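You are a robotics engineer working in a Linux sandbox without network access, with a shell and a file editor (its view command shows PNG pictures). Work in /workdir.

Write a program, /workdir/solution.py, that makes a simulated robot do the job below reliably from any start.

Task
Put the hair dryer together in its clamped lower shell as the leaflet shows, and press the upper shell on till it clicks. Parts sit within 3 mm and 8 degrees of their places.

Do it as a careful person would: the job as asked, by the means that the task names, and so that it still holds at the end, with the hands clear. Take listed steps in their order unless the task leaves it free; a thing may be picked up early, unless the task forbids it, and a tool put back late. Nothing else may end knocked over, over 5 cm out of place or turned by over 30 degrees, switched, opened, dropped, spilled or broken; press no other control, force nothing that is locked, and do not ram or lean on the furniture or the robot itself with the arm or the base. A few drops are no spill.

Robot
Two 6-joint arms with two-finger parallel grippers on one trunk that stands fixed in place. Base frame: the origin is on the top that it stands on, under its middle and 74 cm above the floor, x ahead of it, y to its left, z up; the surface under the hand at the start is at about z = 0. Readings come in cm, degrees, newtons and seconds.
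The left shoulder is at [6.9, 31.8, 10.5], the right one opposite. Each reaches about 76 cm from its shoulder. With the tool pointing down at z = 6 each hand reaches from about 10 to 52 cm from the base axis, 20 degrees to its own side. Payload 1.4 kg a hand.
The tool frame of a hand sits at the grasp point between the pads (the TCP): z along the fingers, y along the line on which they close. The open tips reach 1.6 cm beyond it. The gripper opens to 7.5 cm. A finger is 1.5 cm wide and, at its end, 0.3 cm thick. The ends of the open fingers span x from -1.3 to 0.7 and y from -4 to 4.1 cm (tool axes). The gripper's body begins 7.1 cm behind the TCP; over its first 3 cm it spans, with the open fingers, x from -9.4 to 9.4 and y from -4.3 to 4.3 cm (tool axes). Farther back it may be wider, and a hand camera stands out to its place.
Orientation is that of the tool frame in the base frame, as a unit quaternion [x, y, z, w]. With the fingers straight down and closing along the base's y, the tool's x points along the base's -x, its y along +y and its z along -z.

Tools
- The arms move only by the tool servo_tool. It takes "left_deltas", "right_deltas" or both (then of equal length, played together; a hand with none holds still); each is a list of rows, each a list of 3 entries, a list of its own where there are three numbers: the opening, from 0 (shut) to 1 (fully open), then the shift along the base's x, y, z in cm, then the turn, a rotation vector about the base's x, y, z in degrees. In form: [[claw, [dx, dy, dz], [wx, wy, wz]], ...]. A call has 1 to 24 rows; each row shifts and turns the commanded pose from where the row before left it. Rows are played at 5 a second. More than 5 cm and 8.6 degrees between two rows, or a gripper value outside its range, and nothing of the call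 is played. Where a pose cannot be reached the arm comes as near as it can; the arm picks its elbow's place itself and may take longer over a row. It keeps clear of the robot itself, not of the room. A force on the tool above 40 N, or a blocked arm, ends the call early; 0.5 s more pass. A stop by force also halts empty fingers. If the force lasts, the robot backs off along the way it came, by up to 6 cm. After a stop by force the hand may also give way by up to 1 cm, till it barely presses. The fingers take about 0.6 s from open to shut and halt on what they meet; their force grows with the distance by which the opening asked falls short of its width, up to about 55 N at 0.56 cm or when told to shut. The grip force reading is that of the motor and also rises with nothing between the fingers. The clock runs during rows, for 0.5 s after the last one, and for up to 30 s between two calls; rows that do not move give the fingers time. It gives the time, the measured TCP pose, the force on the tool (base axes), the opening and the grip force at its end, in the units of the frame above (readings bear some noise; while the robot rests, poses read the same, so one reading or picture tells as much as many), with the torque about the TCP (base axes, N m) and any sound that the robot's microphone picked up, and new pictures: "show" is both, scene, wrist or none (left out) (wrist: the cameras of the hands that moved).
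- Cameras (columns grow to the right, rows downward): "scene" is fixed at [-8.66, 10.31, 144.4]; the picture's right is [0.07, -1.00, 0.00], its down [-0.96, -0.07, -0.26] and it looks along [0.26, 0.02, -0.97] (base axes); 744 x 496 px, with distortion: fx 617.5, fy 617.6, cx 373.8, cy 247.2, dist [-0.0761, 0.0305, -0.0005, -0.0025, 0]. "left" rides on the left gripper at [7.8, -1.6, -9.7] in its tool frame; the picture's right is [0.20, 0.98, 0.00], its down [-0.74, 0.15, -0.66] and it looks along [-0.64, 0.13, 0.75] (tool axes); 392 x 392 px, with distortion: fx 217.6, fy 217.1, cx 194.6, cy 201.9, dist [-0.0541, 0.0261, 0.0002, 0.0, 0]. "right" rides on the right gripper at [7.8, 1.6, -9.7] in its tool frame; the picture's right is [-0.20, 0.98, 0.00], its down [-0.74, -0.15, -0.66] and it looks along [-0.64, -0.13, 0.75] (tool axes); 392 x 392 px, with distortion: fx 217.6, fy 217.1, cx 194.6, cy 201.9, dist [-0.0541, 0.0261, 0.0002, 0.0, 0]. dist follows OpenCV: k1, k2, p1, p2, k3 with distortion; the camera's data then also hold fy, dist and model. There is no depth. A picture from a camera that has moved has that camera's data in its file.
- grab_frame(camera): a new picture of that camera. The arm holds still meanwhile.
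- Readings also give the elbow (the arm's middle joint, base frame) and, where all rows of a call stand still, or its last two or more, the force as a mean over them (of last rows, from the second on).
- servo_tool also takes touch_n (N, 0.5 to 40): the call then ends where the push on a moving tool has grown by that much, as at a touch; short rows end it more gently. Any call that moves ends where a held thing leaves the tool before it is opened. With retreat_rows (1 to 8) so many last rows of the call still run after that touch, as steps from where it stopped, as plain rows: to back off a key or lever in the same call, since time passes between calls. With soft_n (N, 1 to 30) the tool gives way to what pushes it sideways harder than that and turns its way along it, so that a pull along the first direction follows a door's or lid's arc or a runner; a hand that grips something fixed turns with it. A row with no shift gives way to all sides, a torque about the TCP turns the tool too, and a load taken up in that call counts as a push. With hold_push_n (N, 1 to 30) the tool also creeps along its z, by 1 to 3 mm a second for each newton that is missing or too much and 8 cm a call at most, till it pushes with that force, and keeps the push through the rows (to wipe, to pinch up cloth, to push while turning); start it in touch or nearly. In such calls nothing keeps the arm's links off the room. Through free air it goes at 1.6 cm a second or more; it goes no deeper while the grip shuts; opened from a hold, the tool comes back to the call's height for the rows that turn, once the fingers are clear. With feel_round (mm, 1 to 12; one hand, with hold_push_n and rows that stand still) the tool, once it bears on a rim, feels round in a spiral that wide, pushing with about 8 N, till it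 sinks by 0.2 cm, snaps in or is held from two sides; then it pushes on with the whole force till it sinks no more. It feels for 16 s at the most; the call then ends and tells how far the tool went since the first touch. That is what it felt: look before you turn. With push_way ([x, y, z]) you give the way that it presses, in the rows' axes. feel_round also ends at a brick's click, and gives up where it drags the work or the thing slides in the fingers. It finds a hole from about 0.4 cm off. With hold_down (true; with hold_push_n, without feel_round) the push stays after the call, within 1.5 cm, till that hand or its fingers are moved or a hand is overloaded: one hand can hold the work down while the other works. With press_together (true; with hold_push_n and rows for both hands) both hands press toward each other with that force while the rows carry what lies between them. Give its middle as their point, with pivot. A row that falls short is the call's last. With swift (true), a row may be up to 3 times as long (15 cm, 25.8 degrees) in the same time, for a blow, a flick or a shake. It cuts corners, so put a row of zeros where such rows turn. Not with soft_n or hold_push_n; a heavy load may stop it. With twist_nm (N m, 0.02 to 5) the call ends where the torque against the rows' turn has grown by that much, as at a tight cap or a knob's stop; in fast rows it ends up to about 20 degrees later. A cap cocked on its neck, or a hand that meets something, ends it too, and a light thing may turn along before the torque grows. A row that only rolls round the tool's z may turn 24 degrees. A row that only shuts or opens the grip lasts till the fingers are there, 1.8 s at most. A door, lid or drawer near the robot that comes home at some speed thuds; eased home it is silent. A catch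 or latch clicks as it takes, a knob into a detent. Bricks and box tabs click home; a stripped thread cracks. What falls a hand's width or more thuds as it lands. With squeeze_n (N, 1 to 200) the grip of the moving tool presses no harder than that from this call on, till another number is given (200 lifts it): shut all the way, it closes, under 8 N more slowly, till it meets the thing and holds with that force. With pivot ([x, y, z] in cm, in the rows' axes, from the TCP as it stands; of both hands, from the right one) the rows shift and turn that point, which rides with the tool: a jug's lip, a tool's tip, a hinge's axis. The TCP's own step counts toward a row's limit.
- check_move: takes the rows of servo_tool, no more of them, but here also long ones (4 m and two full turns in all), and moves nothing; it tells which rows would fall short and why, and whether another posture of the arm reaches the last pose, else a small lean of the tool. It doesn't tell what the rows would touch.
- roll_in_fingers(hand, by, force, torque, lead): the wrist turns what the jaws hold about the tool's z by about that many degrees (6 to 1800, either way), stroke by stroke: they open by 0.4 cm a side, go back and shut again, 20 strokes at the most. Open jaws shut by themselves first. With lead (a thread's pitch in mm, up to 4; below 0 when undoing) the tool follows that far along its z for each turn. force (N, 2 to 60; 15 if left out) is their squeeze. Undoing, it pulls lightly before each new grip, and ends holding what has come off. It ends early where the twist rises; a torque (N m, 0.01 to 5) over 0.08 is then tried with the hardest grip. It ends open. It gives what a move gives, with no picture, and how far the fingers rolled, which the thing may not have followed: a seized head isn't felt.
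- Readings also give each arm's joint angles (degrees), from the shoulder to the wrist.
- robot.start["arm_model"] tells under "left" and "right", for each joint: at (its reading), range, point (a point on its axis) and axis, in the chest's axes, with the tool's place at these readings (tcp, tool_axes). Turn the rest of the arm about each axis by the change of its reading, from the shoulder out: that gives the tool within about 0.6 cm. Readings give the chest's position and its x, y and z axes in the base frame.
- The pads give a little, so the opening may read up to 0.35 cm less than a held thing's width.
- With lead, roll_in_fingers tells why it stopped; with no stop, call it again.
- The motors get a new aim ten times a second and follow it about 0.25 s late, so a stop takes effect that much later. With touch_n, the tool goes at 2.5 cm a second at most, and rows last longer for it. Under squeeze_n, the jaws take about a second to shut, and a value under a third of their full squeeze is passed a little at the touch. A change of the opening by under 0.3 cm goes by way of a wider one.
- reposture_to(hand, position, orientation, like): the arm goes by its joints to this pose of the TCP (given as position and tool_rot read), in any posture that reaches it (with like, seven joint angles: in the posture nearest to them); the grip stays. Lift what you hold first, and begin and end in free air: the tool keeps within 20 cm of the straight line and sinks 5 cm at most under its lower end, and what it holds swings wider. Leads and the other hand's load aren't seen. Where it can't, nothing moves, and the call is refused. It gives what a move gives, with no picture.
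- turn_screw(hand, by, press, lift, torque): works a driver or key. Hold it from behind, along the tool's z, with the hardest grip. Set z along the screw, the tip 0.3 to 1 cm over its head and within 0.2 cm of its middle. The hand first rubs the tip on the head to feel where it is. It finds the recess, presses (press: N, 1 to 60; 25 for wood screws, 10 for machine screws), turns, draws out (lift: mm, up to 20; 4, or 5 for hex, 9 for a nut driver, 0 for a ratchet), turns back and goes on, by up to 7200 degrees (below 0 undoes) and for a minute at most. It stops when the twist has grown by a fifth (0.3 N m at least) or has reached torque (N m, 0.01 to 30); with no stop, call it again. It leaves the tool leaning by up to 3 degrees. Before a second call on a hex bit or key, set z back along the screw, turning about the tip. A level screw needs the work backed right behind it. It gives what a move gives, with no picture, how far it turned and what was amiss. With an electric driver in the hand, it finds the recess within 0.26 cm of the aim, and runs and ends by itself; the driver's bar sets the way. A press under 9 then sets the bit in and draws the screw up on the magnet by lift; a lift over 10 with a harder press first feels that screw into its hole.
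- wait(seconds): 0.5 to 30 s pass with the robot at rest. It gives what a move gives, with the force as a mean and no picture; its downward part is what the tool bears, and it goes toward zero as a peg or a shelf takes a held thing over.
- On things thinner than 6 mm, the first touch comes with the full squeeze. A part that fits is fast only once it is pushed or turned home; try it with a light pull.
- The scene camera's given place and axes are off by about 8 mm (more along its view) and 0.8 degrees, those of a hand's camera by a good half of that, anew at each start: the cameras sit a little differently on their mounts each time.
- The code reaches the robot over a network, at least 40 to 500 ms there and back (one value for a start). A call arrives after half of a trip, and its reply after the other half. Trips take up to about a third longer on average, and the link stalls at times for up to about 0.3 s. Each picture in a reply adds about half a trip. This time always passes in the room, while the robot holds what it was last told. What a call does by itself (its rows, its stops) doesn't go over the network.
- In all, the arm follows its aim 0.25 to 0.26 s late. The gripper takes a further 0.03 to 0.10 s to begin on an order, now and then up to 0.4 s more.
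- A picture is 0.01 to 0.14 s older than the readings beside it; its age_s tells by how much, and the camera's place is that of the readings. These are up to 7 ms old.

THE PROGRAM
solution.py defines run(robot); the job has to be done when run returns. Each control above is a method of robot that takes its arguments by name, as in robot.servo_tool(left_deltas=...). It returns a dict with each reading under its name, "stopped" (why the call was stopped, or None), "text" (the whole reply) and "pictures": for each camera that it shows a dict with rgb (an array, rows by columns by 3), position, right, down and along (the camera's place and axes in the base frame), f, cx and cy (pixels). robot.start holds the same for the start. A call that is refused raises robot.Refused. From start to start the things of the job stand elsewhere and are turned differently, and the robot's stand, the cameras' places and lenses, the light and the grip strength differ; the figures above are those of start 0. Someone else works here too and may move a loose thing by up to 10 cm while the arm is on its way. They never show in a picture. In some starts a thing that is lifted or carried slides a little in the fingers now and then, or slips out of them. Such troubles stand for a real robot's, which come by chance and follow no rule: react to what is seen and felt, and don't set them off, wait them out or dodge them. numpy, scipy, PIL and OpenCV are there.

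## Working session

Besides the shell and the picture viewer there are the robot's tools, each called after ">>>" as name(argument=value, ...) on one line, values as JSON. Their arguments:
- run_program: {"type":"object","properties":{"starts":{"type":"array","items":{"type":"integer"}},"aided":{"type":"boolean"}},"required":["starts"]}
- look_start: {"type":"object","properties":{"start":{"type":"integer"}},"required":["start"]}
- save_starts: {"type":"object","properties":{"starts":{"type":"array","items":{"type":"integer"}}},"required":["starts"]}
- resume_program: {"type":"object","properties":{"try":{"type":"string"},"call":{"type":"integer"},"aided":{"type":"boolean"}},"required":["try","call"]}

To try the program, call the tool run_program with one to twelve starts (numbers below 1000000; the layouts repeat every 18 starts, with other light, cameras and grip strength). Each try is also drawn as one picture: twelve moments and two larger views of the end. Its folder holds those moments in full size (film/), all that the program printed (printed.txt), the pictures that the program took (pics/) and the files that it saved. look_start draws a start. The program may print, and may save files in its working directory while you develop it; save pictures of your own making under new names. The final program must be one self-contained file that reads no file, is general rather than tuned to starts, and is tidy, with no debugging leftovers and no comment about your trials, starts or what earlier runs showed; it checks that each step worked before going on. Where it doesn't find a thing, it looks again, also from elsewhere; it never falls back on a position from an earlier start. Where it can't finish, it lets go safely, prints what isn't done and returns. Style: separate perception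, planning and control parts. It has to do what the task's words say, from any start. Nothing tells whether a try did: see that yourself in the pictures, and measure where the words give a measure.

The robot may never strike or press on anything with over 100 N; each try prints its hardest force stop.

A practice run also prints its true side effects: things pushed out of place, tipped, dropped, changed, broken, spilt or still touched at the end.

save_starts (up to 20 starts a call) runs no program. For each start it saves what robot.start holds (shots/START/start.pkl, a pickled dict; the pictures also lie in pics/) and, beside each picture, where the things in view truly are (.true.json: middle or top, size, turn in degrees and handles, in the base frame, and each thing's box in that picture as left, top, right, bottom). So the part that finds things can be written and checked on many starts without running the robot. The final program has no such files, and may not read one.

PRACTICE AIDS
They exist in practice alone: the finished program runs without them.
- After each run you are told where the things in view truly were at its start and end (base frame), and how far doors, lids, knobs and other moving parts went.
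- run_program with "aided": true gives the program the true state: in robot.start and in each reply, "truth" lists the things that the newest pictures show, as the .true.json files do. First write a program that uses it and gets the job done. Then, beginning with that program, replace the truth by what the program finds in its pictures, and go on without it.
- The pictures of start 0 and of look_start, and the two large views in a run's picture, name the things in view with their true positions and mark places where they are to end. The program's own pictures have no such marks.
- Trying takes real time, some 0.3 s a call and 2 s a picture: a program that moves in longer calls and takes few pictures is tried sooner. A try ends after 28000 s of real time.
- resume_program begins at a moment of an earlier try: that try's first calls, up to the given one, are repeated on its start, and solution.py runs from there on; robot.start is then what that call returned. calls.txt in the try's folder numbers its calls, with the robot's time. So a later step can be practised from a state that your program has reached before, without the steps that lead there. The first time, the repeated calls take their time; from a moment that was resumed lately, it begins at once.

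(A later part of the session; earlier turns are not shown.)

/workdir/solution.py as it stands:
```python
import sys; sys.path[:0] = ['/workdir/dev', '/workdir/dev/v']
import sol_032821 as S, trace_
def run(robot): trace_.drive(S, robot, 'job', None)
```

View /workdir/tmp/a.png

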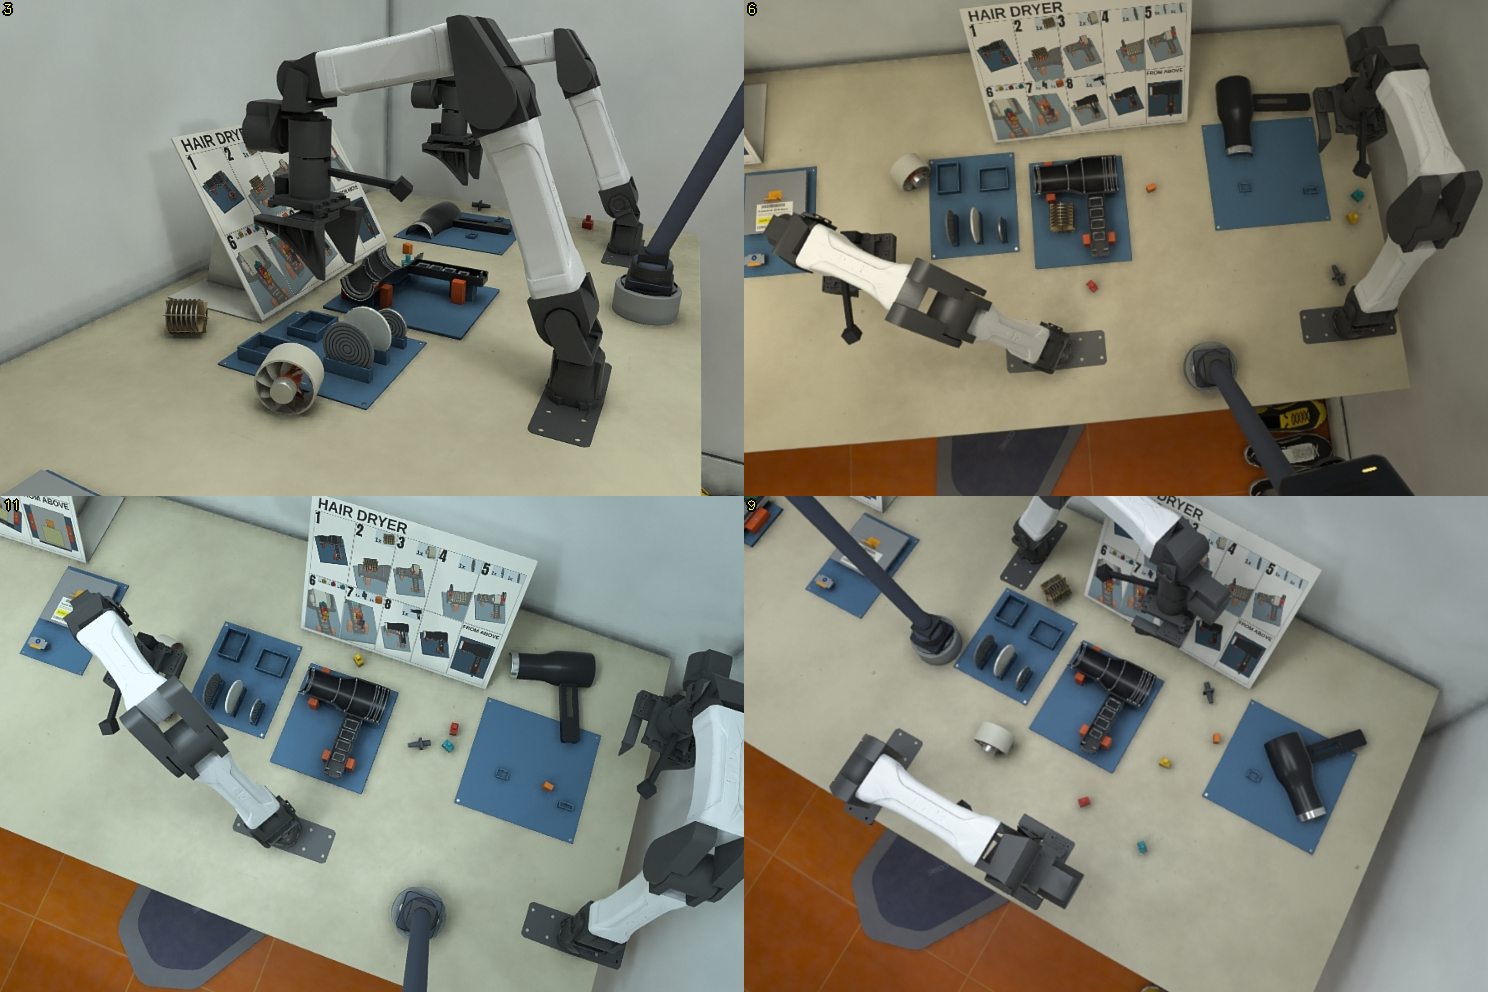

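```bash
cd /workdir && wc -l src/* && cat build.sh && cat src/10_geometry.py src/20_shapes.py
```

```text
   203 src/10_geometry.py
   326 src/20_shapes.py
   423 src/30_vision.py
   386 src/40_world.py
   317 src/50_planning.py
   131 src/60_arm.py
   361 src/70_job.py
  2147 total
#!/bin/bash
# ./build.sh [driver]: concatenates src into dev/sol.py; solution.py is the plain program, or a dev wrapper around it
cd /workdir && cat src/*.py > dev/sol.py
if [ -z "$1" ]; then cp dev/sol.py solution.py; else
 n=sol_$(date +%H%M%S); mkdir -p dev/v; cp dev/sol.py dev/v/$n.py
 printf "import sys; sys.path[:0] = ['/workdir/dev', '/workdir/dev/v']\nimport $n as S, trace_\ndef run(robot): trace_.drive(S, robot, '$1', ${2:-None})\n" > solution.py
fi
"""Assemble a hair dryer in its clamped lower shell with two light arms.

Perception  finds the workplace and the parts by fitting shape models to the pictures. One Kalman filter holds
            their poses together with the errors of the arms and cameras.
Planning    chooses views, grips (by way of the table where one grip will not do) and clear paths.
Control     moves the arms, checks each grip and each fit, and tries again where one fails.

Lengths are in cm, angles in degrees, poses are 4 x 4 matrices. The dryer's frame has its origin on the table under
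the crossing of barrel and handle, y toward the nozzle and x away from the handle. A fitted part has the same axes.
"""
from contextlib import contextmanager, suppress
from dataclasses import dataclass, field
from functools import cached_property, partial
from itertools import product

import cv2
import numpy as np
from scipy.ndimage import distance_transform_edt
from scipy.spatial import ConvexHull
from scipy.spatial.transform import Rotation

# ======================================================================================================================
# Geometry
# ======================================================================================================================

DEG = np.pi / 180


def turn(axis, degrees):
    angle = np.radians(degrees)
    T = np.tile(np.eye(4), np.shape(angle) + (1, 1))
    i, j = (axis + 1) % 3, (axis + 2) % 3
    T[..., i, i] = T[..., j, j] = np.cos(angle)
    T[..., j, i], T[..., i, j] = np.sin(angle), -np.sin(angle)
    return T


rx, ry, rz = (partial(turn, axis) for axis in range(3))


def shift(x=0., y=0., z=0.):
    xyz = np.stack(np.broadcast_arrays(x, y, z), -1)
    T = np.tile(np.eye(4), xyz.shape[:-1] + (1, 1))
    T[..., :3, 3] = xyz
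    return T


def pose(rotation, position):
    T = shift(*np.moveaxis(np.asarray(position, float), -1, 0))
    T[..., :3, :3] = rotation.as_matrix()
    return T


inv = np.linalg.inv


def apply(T, points):
    offset = T[..., None, :3, 3] if T.ndim > 2 else T[:3, 3]
    return np.asarray(points, float) @ T[..., :3, :3].swapaxes(-1, -2) + offset


def length(v):
    return np.sqrt(np.square(v).sum(-1))


def unit(v):
    return v / (length(v)[..., None] + 1e-12)


def twist(x):
    """Pose from a shift and a rotation vector in radians."""
    return pose(Rotation.from_rotvec(x[..., 3:]), x[..., :3])


def untwist(T):
    return np.concatenate([T[..., :3, 3], Rotation.from_matrix(T[..., :3, :3]).as_rotvec()], -1)


def adjoint(T):
    """Takes a small twist in T's own frame to the same motion in its parent's."""
    R = T[:3, :3]
    return np.block([[R, np.cross(T[:3, 3], R.T).T], [0 * R, R]])


def difference(A, B):
    """Shift and turn (degrees) along the base's axes that take A to B."""
    rotation = Rotation.from_matrix(B[..., :3, :3] @ A[..., :3, :3].swapaxes(-1, -2))
    return np.concatenate([B[..., :3, 3] - A[..., :3, 3], rotation.as_rotvec(degrees=True)], -1)


def stepped(T, step):
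    """The pose that differs from T by that shift and turn."""
    step = np.asarray(step, float)
    rotation = Rotation.from_rotvec(step[..., 3:], degrees=True) * Rotation.from_matrix(T[:3, :3])
    return pose(rotation, T[:3, 3] + step[..., :3])


def tilt_of(T):
    return np.degrees(np.arccos(np.clip(T[..., 2, 2], -1, 1)))


def upright(T, z):
    """The level pose at height z that is nearest to T."""
    return shift(T[0, 3], T[1, 3], z) @ rz(np.degrees(np.arctan2(T[1, 0] - T[0, 1], T[0, 0] + T[1, 1])))


def grid(*axes):
    return np.stack(np.meshgrid(*axes, indexing='ij'), -1).reshape(-1, len(axes)).astype(float)


# ======================================================================================================================
# The robot
# ======================================================================================================================

HANDS = ('left', 'right')
BASE = {'left': np.array([6., 30., 10.5]), 'right': np.array([6., -30., 10.5])}
AXES = (2, 1, 1, 1, 0, 2)
LINKS = np.array([[2, 0, 0], [0, 0, 26.4], [24.5, 0, 6], [0, 0, -7.4], [0, 0, 0], [-4.4, 0, -16.63]])
LINK_MASSES = (0, 1.5, 1., .4, .4, .8)
JOINT_LOW = np.array([-148., -88., -66., -178., -88., -118.])
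JOINT_HIGH = np.array([148., 118., 85., -2., 88., 118.])
DOWN = np.diag([-1., 1., -1., 1.])
FULL_OPENING = 7.5
TIP = 1.6

# Sections of a finger: z, back edge, front edge, inner face, outer face (the last two from the jaw's plane).
FINGER = np.array([[TIP, -.67, .6, 0, .256], [-1.14, -3.02, .635, .07, .716], [-3.42, -5.14, .665, .24, 1.635],
                   [-5.04, -7.19, .685, .345, 2.274], [-6.18, -9.5, .7, .42, 2.4]])

# Balls (x, y, z, radius) that cover the links, each in its link's frame, and the hand without its fingers.
LINK_BALLS = [np.array(balls, float) for balls in (
    [[0, 0, -6.5, 4.5], [1, 0, -1, 5]],
    [[0, 0, 6, 3.7], [0, 0, 11, 3.5], [0, 0, 16, 3.5], [0, 0, 21, 3.8], [0, 0, 26.4, 4.8]],
    [[3, 0, 5, 4.5], [9, 0, 6, 3.3], [14, 0, 6, 3.3], [19, 0, 6, 3.3], [24.5, 0, 6, 4]],
    [[0, 0, -6, 3.8], [5, 0, -7.4, 4.2]])]
PALM_BALLS = np.array([[-4.4, 0, -14, 3.4], [-4.4, 0, -10.8, 3.6], [2, 0, -12.5, 1.5], [5, 0, -11.8, 1.5]]
                      + [[x, y, -7.9, 1.2] for x in (-8.5, -4.4, -.2) for y in (-3.5, 0, 3.5)])
CAMERA_BALL = {'left': [8.8, -1.8, -10.8, 2.4], 'right': [8.8, 1.8, -10.8, 2.4]}
ARM_BALL_COUNT = sum(map(len, LINK_BALLS))


def link_frames(hand, q):
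    """Frames of the six links and of the tool for joint angles q."""
    T, frames = shift(*BASE[hand]), []
    for k, (axis, link) in enumerate(zip(AXES, LINKS)):
        frames.append(T @ turn(axis, q[..., k]))
        T = frames[-1] @ shift(*link)
    return frames + [T @ DOWN]


def tool_pose(hand, q):
    return link_frames(hand, q)[-1]


def joint_angles(hand, T):
    """Inverse kinematics; not a number where T is out of reach."""
    R = (T @ DOWN)[..., :3, :3]
    wrist = T[..., :3, 3] - R @ LINKS[5] - BASE[hand]
    swing = np.arctan2(wrist[..., 1], wrist[..., 0])
    M = rz(-swing / DEG)[..., :3, :3] @ R
    pitch = np.arctan2(M[..., 0, 2], M[..., 2, 2])
    out = length(wrist[..., :2]) - LINKS[3, 2] * np.sin(pitch) - LINKS[0, 0]
    up = wrist[..., 2] - LINKS[3, 2] * np.cos(pitch)
    upper, lower = length(LINKS[1]), length(LINKS[2])
    cosine = (out ** 2 + up ** 2 - upper ** 2 - lower ** 2) / (2 * upper * lower)
    bend = np.arccos(np.where(abs(cosine) <= 1, cosine, np.nan))
    shoulder = np.arctan2(out, up) - np.arctan2(lower * np.sin(bend), upper + lower * cosine)
    elbow = bend - np.arctan2(LINKS[2, 0], LINKS[2, 2])
    side, roll = -np.arcsin(np.clip(M[..., 1, 2], -1, 1)), np.arctan2(M[..., 1, 0], M[..., 1, 1])
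    return np.stack([swing, shoulder, elbow, pitch - shoulder - elbow, side, roll], -1) / DEG


def joint_room(q):
    """Degrees that are left to the nearest joint limit."""
    return np.nan_to_num(np.minimum(q - JOINT_LOW, JOINT_HIGH - q).min(-1), nan=-99.)


def gravity_torques(hand, q):
    frames = link_frames(hand, q)
    middles = np.array([apply(T, link / 2) for T, link in zip(frames, LINKS)])
    return np.array([np.cross(LINK_MASSES[k:] @ (middles[k:] - frames[k][:3, 3]), [0, 0, -.0981]) @ frames[k][:3, axis]
                     for k, axis in enumerate(AXES)])


def finger_balls(opening):
    balls = []
    for z in (1.45, 1., .45, -.2, -1.1, -2.2, -3.5, -5., -6.2):
        back, front, inner, outer = (np.interp(-z, -FINGER[:, 0], column) for column in FINGER.T[1:])
        radius = (outer - inner) / 2
        for x in np.linspace(back + radius, front - radius, 3 if z > -3 else 4):
            balls += [[x, side * (opening / 2 + inner + radius), z, radius] for side in (-1, 1)]
    return np.array(balls)


def robot_balls(hand, q, opening, load=()):
    """Centres and radii of the balls that cover an arm, its hand and a load given in the tool's frame."""
    frames = link_frames(hand, q)
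    tool = np.vstack([PALM_BALLS, CAMERA_BALL[hand], finger_balls(opening), *load])
    sets = list(zip(frames, LINK_BALLS)) + [(frames[-1], tool)]
    return (np.concatenate([apply(T, balls[:, :3]) for T, balls in sets], -2),
            np.concatenate([balls[:, 3] for _, balls in sets]))


# ======================================================================================================================
# Shapes
# ======================================================================================================================

# Tones that a pixel can have: mean and spread of its log brightness, log red/green and log green/blue, all against
# the table's.
TONES = {
    'table': ((-.1, 0, 0), (.26, .016, .019)), 'shadow': ((-.6, .005, .02), (.25, .025, .04)),
    'cream': ((0, -.02, -.055), (.25, .015, .02)), 'pale': ((.05, -.03, -.105), (.25, .022, .025)),
    'grey': ((-.6, -.055, -.125), (.28, .035, .04)), 'dark': ((-1.35, -.06, -.155), (.4, .06, .08)),
    'blue': ((-.62, -.31, -.325), (.35, .07, .05)), 'tan': ((-.82, .085, .16), (.42, .04, .075)),
    'teal': ((-.72, -.7, -.155), (.42, .21, .06)), 'red': ((-.95, .81, -.02), (.42, .23, .09)),
    'yellow': ((-.6, .145, .87), (.42, .06, .3)), 'amber': ((-.68, .49, .59), (.4, .09, .19)),
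    'orange': ((-1., .68, .32), (.5, .16, .16))}

# Paints of the models: colour in full light and the tones that it shows.
PAINTS = {
    'table': ((188, 184, 156), ('table', 'shadow')), 'cream': ((205, 203, 182), ('cream', 'pale')),
    'felt': ((170, 172, 165), ('pale', 'grey', 'cream')),
    'paper': ((215, 215, 200), ('pale',)), 'print': ((95, 115, 125), ('blue', 'grey', 'dark', 'orange', 'amber', 'tan')),
    'metal': ((135, 135, 135), ('grey', 'pale', 'dark')), 'grey': ((85, 85, 85), ('dark', 'grey')),
    'dark': ((62, 62, 62), ('dark',)), 'black': ((42, 42, 42), ('dark', 'grey')), 'blue': ((75, 112, 140), ('blue',)),
    'tan': ((165, 145, 95), ('tan', 'dark')), 'wire': ((75, 72, 65), ('tan', 'dark', 'grey')),
    'hollow': ((95, 90, 78), ('tan', 'dark', 'grey', 'shadow', 'orange')),
    'teal': ((50, 135, 135), ('teal',)), 'red': ((165, 45, 40), ('red',)), 'yellow': ((200, 165, 40), ('yellow',)),
    'amber': ((205, 110, 35), ('amber',)), 'orange': ((180, 75, 35), ('orange', 'amber'))}
PAINT = {name: k for k, name in enumerate(PAINTS)}
PAINT_RGB = np.array([rgb for rgb, _ in PAINTS.values()], float)
PAINT_TONES = np.array([[tone in tones for tone in TONES] for _, tones in PAINTS.values()], np.float32)


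def loft(loops, paint, closed=False):
    """A solid (vertices, triangles, paint) through equally long loops of points."""
    loops = np.asarray(loops, float)
    count, size = loops.shape[:2]
    at = np.arange(count * size).reshape(count, size)
    a, b = (at, np.roll(at, -1, 0)) if closed else (at[:-1], at[1:])
    a1, b1 = np.roll(a, -1, 1), np.roll(b, -1, 1)
    faces = [np.stack([a, a1, b1], -1).reshape(-1, 3), np.stack([a, b1, b], -1).reshape(-1, 3)]
    if not closed:
        cap = np.array([face for k in range(size // 2 - 1)
                        for face in ([k, k + 1, size - 2 - k], [k, size - 2 - k, size - 1 - k])])
        faces += [at[0][cap[:, ::-1]], at[-1][cap]]
    vertices, faces = loops.reshape(-1, 3), np.concatenate(faces)
    return vertices, faces if np.linalg.det(vertices[faces]).sum() > 0 else faces[:, ::-1], PAINT[paint]


def rectangle(xs, ys, z):
    return [(xs[i], ys[j], z) for i, j in ((0, 0), (1, 0), (1, 1), (0, 1))]


def around(half, middle=0.):
    return middle - half, middle + half


def box(xs, ys, zs, paint):
    return loft([rectangle(xs, ys, z) for z in zs], paint)


def frame(x, y, half_x, half_y, zs, wall, paint):
    """Four walls round a rectangle of those inner half widths."""
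    return loft([rectangle(around(half_x + out, x), around(half_y + out, y), z)
                 for out, z in zip((0, 0, wall, wall), zs + zs[::-1])], paint, True)


def rod(profile, paint, sides=24):
    """Solid of revolution about y; the profile holds (y, radius)."""
    a = np.arange(sides) * 2 * np.pi / sides
    return loft([np.c_[r * np.cos(a), np.full(sides, y), r * np.sin(a)] for y, r in profile], paint)


def tube(profile, wall, paint, arc=(0, 360), sides=14):
    """Wall of revolution about y; the profile holds (y, outer radius)."""
    loop = np.array([(y, r - wall) for y, r in profile] + profile[::-1])
    full = arc == (0, 360)
    angles = np.radians(np.linspace(*arc, sides + (not full), endpoint=not full))
    return loft([np.c_[loop[:, 1] * np.cos(a), loop[:, 0], loop[:, 1] * np.sin(a)] for a in angles], paint, full)


def moved(T, *solids):
    return [(apply(T, vertices), faces, paint) for vertices, faces, paint in solids]


class Mesh:
    """Triangles of some solids, with points spread along their edges. Edges of the vague solids are not used."""

    def __init__(self, solids, vague=(), spacing=.25):
        self.solids = list(solids) + list(vague)
        starts = np.cumsum([0] + [len(vertices) for vertices, _, _ in self.solids])
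        self.vertices = np.concatenate([vertices for vertices, _, _ in self.solids])
        self.faces = np.concatenate([faces + k for (_, faces, _), k in zip(self.solids, starts)])
        self.paints = np.concatenate([np.full(len(faces), paint) for _, faces, paint in self.solids])
        a, b, c = self.vertices[self.faces].swapaxes(0, 1)
        self.normals = unit(np.cross(b - a, c - a))
        self.middle = (self.vertices.min(0) + self.vertices.max(0)) / 2
        self.radius = length(self.vertices - self.middle).max()

        halves = np.sort(np.stack([self.faces, np.roll(self.faces, -1, 1)], -1).reshape(-1, 2))
        order = np.lexsort(halves.T)
        ends, sides = halves[order[::2]], (order // 3).reshape(-1, 2)
        bend = (self.normals[sides[:, 0]] * self.normals[sides[:, 1]]).sum(1)
        start, run = self.vertices[ends[:, 0]], self.vertices[ends[:, 1]] - self.vertices[ends[:, 0]]
        used = (bend < .9999) & (ends[:, 0] < starts[len(solids)]) & (length(run) > .3 * spacing)
        count = np.where(used, np.ceil(length(run) / spacing), 0).astype(int)
        edge = np.repeat(np.arange(len(ends)), count)
        share = (np.arange(len(edge)) - (np.cumsum(count) - count)[edge] + .5) / count[edge]
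        self.points = start[edge] + run[edge] * share[:, None]
        self.runs = run[edge] / count[edge, None]
        self.sides, self.sharp = sides[edge], bend[edge] < .8


@dataclass
class Block:
    """A box, or a cylinder along y, that a hand has to keep out of."""
    T: np.ndarray
    half: np.ndarray
    round: bool = False

    def placed(self, T):
        return Block(T @ self.T, self.half, self.round)

    def distance(self, points):
        p = abs(apply(inv(self.T), points))
        beyond = (np.stack([np.hypot(p[..., 0], p[..., 2]), p[..., 1]], -1) - self.half[:2] if self.round
                  else p - self.half)
        return length(np.maximum(beyond, 0)) + np.minimum(beyond.max(-1), 0)


def block(xs, ys, zs, round=False):
    limits = np.array([xs, ys, zs], float)
    return Block(shift(*limits.mean(1)), abs(limits[:, 1] - limits[:, 0]) / 2, round)


def drum(radius, ys, z=0.):
    return block(around(radius), ys, around(radius, z), True)


@dataclass
class Pinch:
    """A way to hold a part: across `axis` through `middle`, the fingertips stopping one of `standoffs` short of it."""
    axis: str
    width: float
    standoffs: tuple
    middle: tuple = (0., 0., 0.)
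    cost: float = 0.


@dataclass(eq=False)
class Thing:
    name: str
    mesh: Mesh
    blocks: list
    rests: list = field(default_factory=lambda: [shift()])   # the ways it can lie on the table, the usual one first
    seat: np.ndarray = None      # its place in the dryer
    entry: float = 0.            # how far above its place it first meets the lower shell
    pinches: tuple = ()
    reversible: bool = False     # it also fits turned by 180 degrees about z
    round: bool = False          # it also fits rolled about y
    lookalike: bool = False      # it looks much the same when turned by 180 degrees about z, but does not fit so
    clarity: float = .82         # how well its mesh agrees with a good picture of it

    def middle(self, T):
        return apply(T, self.mesh.middle)

    def misfit(self, T):
        """Distance and angle between a pose in the dryer's frame and the part's place."""
        off = inv(self.seat) @ T
        ways = (off, off @ rz(180))[:1 + self.reversible]
        cosine = max(way[1, 1] if self.round else (np.trace(way) - 2) / 2 for way in ways)
        return length(off[:3, 3]), np.degrees(np.arccos(np.clip(cosine, -1, 1)))


def gripper_mesh(hand, opening):
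    side = 1 if hand == 'left' else -1
    fingers = [loft([rectangle((back, front), (s * (opening / 2 + inner), s * (opening / 2 + outer)), z)
                     for z, back, front, inner, outer in FINGER], 'grey') for s in (-1, 1)]
    carriage = np.array([opening / 2 - 3.5, opening / 2 + 2.4])
    return Mesh(fingers, [box((-9.4, .9), around(4.3), (-10, -7.1), 'dark'),
                          box((-1.5, .7), side * carriage, (-7.2, -6.1), 'dark'),
                          box((-9.4, -6.5), -side * carriage, (-7.2, -6.1), 'dark')])


AXIS_Z, BEDDED_Z, FLOOR_Z, PLATE_Z, TRAY_Z = 5.27, 5.18, 4.05, .6, .3
BARREL = [(-5.01, 4.01), (2.3, 4.01), (4.95, 3.05), (6.5, 2.98), (11.1, 2.98)]
NOZZLE = [(11.1, 2.98), (12.5, 2.98)]
HANDLE_END, HANDLE_HALF, HANDLE_WALL = -16.63, 1.8, .255
POCKETS = {'cool-air button': (-5.62, .755, 1.162), 'heat switch': (-7.93, .755, 1.162),
           'speed switch': (-10.24, .755, 1.162), 'capacitor': (-12.76, .61, .957)}
CLAMPS = [limits for s in (-1, 1) for limits in (((-14.02, -12.09), (s * 1.89, s * 3.17), (PLATE_Z, 4.45)),
                                                 ((s * 2.85, s * 4.15), (8.29, 9.99), (PLATE_Z, 3.99)))]
NESTS = [(10.5, -3.5, 2.17, 2.78, 1.68), (11.45, 5.93, 3., 2.1, 2.2)]
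DISCS = {'nozzle grille': (shift(-1, -5, 3), 2.6, 11.845, 'metal'), 'lint filter': (shift(0, 0, 4.1), 3.6, -3.115, 'felt'),
         'intake grille': (shift(0, 5, 4.1), 3.6, -4.32, 'grey')}


def lower_shell():
    plate = (-17.55, 5.45), (-6.4, 13.6), (0, PLATE_Z)
    lower, inner = (180, 360), HANDLE_HALF - HANDLE_WALL
    ribs = [tube([(y - .1, r), (y + .1, r)], .33, 'metal', lower)
            for r, ys in ((3.65, (-4.7, -3.94, -3.5, -2.73, -2.195, 2.19)), (2.64, (5.345, 11.125, 11.47, 12.22)))
            for y in ys]
    solids = [box(*plate, 'blue'), *moved(shift(z=AXIS_Z), tube(BARREL, .35, 'black', lower), *ribs),
              box((HANDLE_END, -3.8), around(inner), (3.75, FLOOR_Z), 'black'),
              box((HANDLE_END, HANDLE_END + HANDLE_WALL), around(.645), (FLOOR_Z, 4.65), 'black'),
              *(box(*clamp, 'orange') for clamp in CLAMPS)]
    for s in (-1, 1):
        solids += [box((HANDLE_END, -3.9), (s * inner, s * HANDLE_HALF), (3.75, AXIS_Z), 'black'),
                   box((HANDLE_END, HANDLE_END + HANDLE_WALL), (s * .645, s * inner), (FLOOR_Z, AXIS_Z), 'black'),
                   box(around(.1, -15.62), (s * .7, s * inner), (FLOOR_Z, 5.19), 'metal')]
    solids += [frame(x, 0, a, b, (FLOOR_Z, 4.7), .2, 'metal') for x, a, b in POCKETS.values()]
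    blocks = [block(*plate), block(around(4.01), (-5.01, 3.6), (1.3, AXIS_Z)), block(around(3.), (3.6, 12.45), (2.3, AXIS_Z)),
              block((HANDLE_END, -4), around(HANDLE_HALF), (3.75, AXIS_Z)), *(block(*clamp) for clamp in CLAMPS)]
    return Thing('lower shell', Mesh(solids, moved(shift(z=AXIS_Z), tube(NOZZLE, .35, 'metal', lower))), blocks)


def rack():
    """A plate with three holders for the discs and two nests."""
    boxes = [((-5.5, 16.5), (-7.98, 10.45), (0, TRAY_Z)), (around(2.47, -1), around(.59, -5), (TRAY_Z, 1.8)),
             *((around(3.27), around(.59, y), (TRAY_Z, 2.2)) for y in (0, 5))]
    nests = [frame(x, y, a, b, (TRAY_Z, top), .25, 'blue') for x, y, a, b, top in NESTS]
    blocks = [block(*limits) for limits in boxes]
    blocks += [block(around(a + .25, x), around(b + .25, y), (TRAY_Z, top)) for x, y, a, b, top in NESTS]
    return Thing('rack', Mesh([box(*limits, 'blue') for limits in boxes] + nests), blocks)


def leaflet():
    """An A3 sheet that leans back from its lower edge, with the outlines of its ten pictures."""
    pictures = [[(1.5, 22.2), (6.6, 23.3), (8.5, 18), (3.2, 17)], [(9.8, 17.6), (17, 20.5), (17, 14.1), (10.8, 14.1)],
                [(17.5, 20), (22.8, 21.5), (24.6, 16.3), (19.2, 15.2)], [(27.4, 18.4), (33, 20.5), (33, 14.1), (28.5, 14.1)],
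                [(33.5, 20), (38.8, 21.5), (40.6, 16.3), (35.2, 15.2)], [(1, 1), (16.9, 1), (15, 10.7), (1, 10.7)],
                [(17.5, 7), (23, 9.5), (24.8, 3.5), (19.3, 2.2)], [(25.4, 8.8), (31, 10.4), (32.6, 5), (27.2, 3.7)],
                [(33.5, 2.4), (40.7, 2.4), (40.7, 10.8), (33.5, 10.8)]]
    sheet = (0, .3), around(21), (0, 29.7)
    prints = [loft([[(x, 21 - u, v) for u, v in corners] for x in (-.03, .02)], 'print') for corners in pictures]
    blocks = [block((0, 2), around(21), (0, 29.7)).placed(ry(27)), block((3, 19.3), around(21), (0, 5)),
              block((8, 14), around(21), (0, 15))]
    return Thing('leaflet', Mesh(moved(ry(27), box(*sheet, 'paper'), *prints), spacing=.6), blocks, clarity=.62)


def box_rests(low, high):
    """Lying on each of a box's faces, upright first."""
    corners = grid(*zip(low, high))
    return [shift(z=-apply(R, corners)[:, 2].min()) @ R for R in (rx(0), ry(90), ry(-90), rx(90), rx(-90), rx(180))]


def heater():
    fins = [solid for angle in (30, 90, 150) for solid in moved(ry(angle), box(around(2.6), around(2.7), around(.04), 'tan'))]
    turns = np.linspace(-3.5, 3.5, 85)
    angle = 2 * np.pi * turns - 1.57
    wire = [np.c_[(2.45 + out) * np.sin(angle), .689 * turns + along, (2.45 + out) * np.cos(angle)]
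            for out, along in ((.12, 0), (0, .12), (-.12, 0), (0, -.12))]
    rests = [shift(z=2.6) @ ry(roll) for roll in (0, 30)] + [shift(z=2.7) @ rx(90)]
    return Thing('heater coil', Mesh(fins + [loft(np.stack(wire, 1), 'wire')]), [drum(2.6, around(2.7))], rests,
                 shift(0, 8.235, BEDDED_Z), 1.3, (Pinch('y', 5.4, (.7,)), Pinch('x', 5.2, (-.9,), cost=3)), round=True, clarity=.6)


def fan():
    mesh = Mesh([tube([(-2, 3.6), (2, 3.6)], .22, 'cream', sides=36), rod([(1.7, 1.35), (3.25, 1.35)], 'metal')],
                [rod([(-1.2, 3.1), (0, 3.1)], 'orange'), rod([(-1.85, 1.1), (1.7, 1.1)], 'orange'),
                 rod([(0, 3.2), (1.2, 3.2)], 'hollow'), tube([(-1.9, 3.37), (1.9, 3.37)], .03, 'hollow', sides=36)])
    return Thing('fan motor', mesh, [drum(3.6, around(2)), drum(1.35, (2, 3.4))],
                 [shift(z=3.6), shift(z=2) @ rx(90)], shift(z=BEDDED_Z), 1.5, (Pinch('y', 4., (1.9,)),),
                 round=True, lookalike=True, clarity=.68)


def disc(name):
    _, radius, y, paint = DISCS[name]
    return Thing(name, Mesh([rod([(-.2, radius), (.2, radius)], paint, 36)]), [drum(radius, around(.2))],
                 [shift(z=.2) @ rx(90)], shift(0, y, BEDDED_Z), 1.5, (Pinch('y', .4, (radius - 1.,)),), round=True)


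def switch(name, paint, round_knob=False):
    body, knob = (around(.7), around(1.1), around(.95)), (around(.35), around(.41), (.95, 2.15))
    cap = moved(rx(90), rod([(.95, .42), (2.15, .42)], paint, 16)) if round_knob else [box(*knob, paint)]
    return Thing(name, Mesh([box(*body, paint), *cap], spacing=.15), [block(*body), block(*knob)],
                 box_rests((-.7, -1.1, -.95), (.7, 1.1, 2.15))[:5], shift(POCKETS[name][0], 0, FLOOR_Z + .95), .65,
                 (Pinch('y', 2.2, (.35, -.3)), Pinch('x', 1.4, (-.3,), cost=.3)), reversible=True)


def capacitor():
    body = around(.55), around(.9), around(1.05)
    return Thing('capacitor', Mesh([box(*body, 'amber')], spacing=.15), [block(*body)],
                 box_rests(*np.transpose(body))[:5], shift(POCKETS['capacitor'][0], 0, FLOOR_Z + 1.05), .65,
                 (Pinch('y', 1.8, (.3, -.3)), Pinch('x', 1.1, (-.3,), cost=.3)), reversible=True)


def sleeve():
    flange = around(.25), around(1.1), around(1.2)
    stubs = moved(rz(-90), rod([(-2.65, .43), (-1.1, .61), (2.05, .61)], 'grey', 16))
    return Thing('cord sleeve', Mesh([box(*flange, 'grey'), *stubs], spacing=.15),
                 [block(*flange), drum(.6, (-2.65, 2.05)).placed(rz(-90))],
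                 [shift(z=1.2), shift(z=1.22) @ ry(17), shift(z=1.22) @ ry(-17)], shift(-16.05, 0, FLOOR_Z + 1.2), 1.2,
                 (Pinch('y', 2.2, (.2, -.4)),), lookalike=True)


def upper_shell():
    upper, xs, slot, top = (0, 180), (-16.7, -3.9), (-11., -4.88), 1.5
    inside = (xs[0] + .3, xs[1] - .3), around(HANDLE_HALF - .3)
    handle = loft([rectangle(xs, around(HANDLE_HALF), 0), rectangle(xs, around(HANDLE_HALF), top),
                   rectangle(slot, around(.6), top), rectangle(slot, around(.6), top - .3),
                   rectangle(*inside, top - .3), rectangle(*inside, 0)], 'black', True)
    mesh = Mesh([tube(BARREL, .35, 'black', upper), handle, tube(NOZZLE, .35, 'metal', upper)], spacing=.35)
    return Thing('upper shell', mesh, [drum(4., (-5.01, 3.6)), drum(3., (3.6, 12.45)), block(xs, around(HANDLE_HALF), (0, top))],
                 [shift()], shift(z=AXIS_Z), 1.9,
                 (Pinch('y', 3.6, (0.,), (-7.5, 0, .35)), Pinch('y', 3.6, (0.,), (-11, 0, .35), .5),
                  Pinch('x', 5.96, (0.,), (0, 8, .35), 2)))


LOWER_SHELL, RACK, LEAFLET, UPPER_SHELL = lower_shell(), rack(), leaflet(), upper_shell()

# In the leaflet's order.
PARTS = [heater(), fan(), disc('nozzle grille'), disc('lint filter'), disc('intake grille'),
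         switch('cool-air button', 'teal', round_knob=True), switch('heat switch', 'red'), switch('speed switch', 'yellow'),
         capacitor(), sleeve(), UPPER_SHELL]

PRESS_POINTS = [(0, 0, AXIS_Z + 4), (-13.5, 0, AXIS_Z + 1.5), (0, 8, AXIS_Z + 3), (0, 0, AXIS_Z + 4)]
DISC_PARTS = [part for part in PARTS if part.name in DISCS]
FULL_RACK = Thing('rack', Mesh(RACK.mesh.solids + [solid for part in DISC_PARTS
                                                   for solid in moved(DISCS[part.name][0], *part.mesh.solids)]), [])

# What belongs to the robot's stand: the post of its head and the plates under its arms.
POST_BALLS = np.array([[0, 0, 2, 5.5], [0, 0, 7, 4.5]] + [[-.36 * z, 0, 10 + z, 2.8] for z in range(0, 50, 3)])
STAND = [block(around(5.5), around(5.5), (0, 10)), block((-12, 3.5), around(3.5), (0, 90)),
         *(block(around(4, base[0]), around(10.2, base[1]), (0, .6)) for base in BASE.values())]
```

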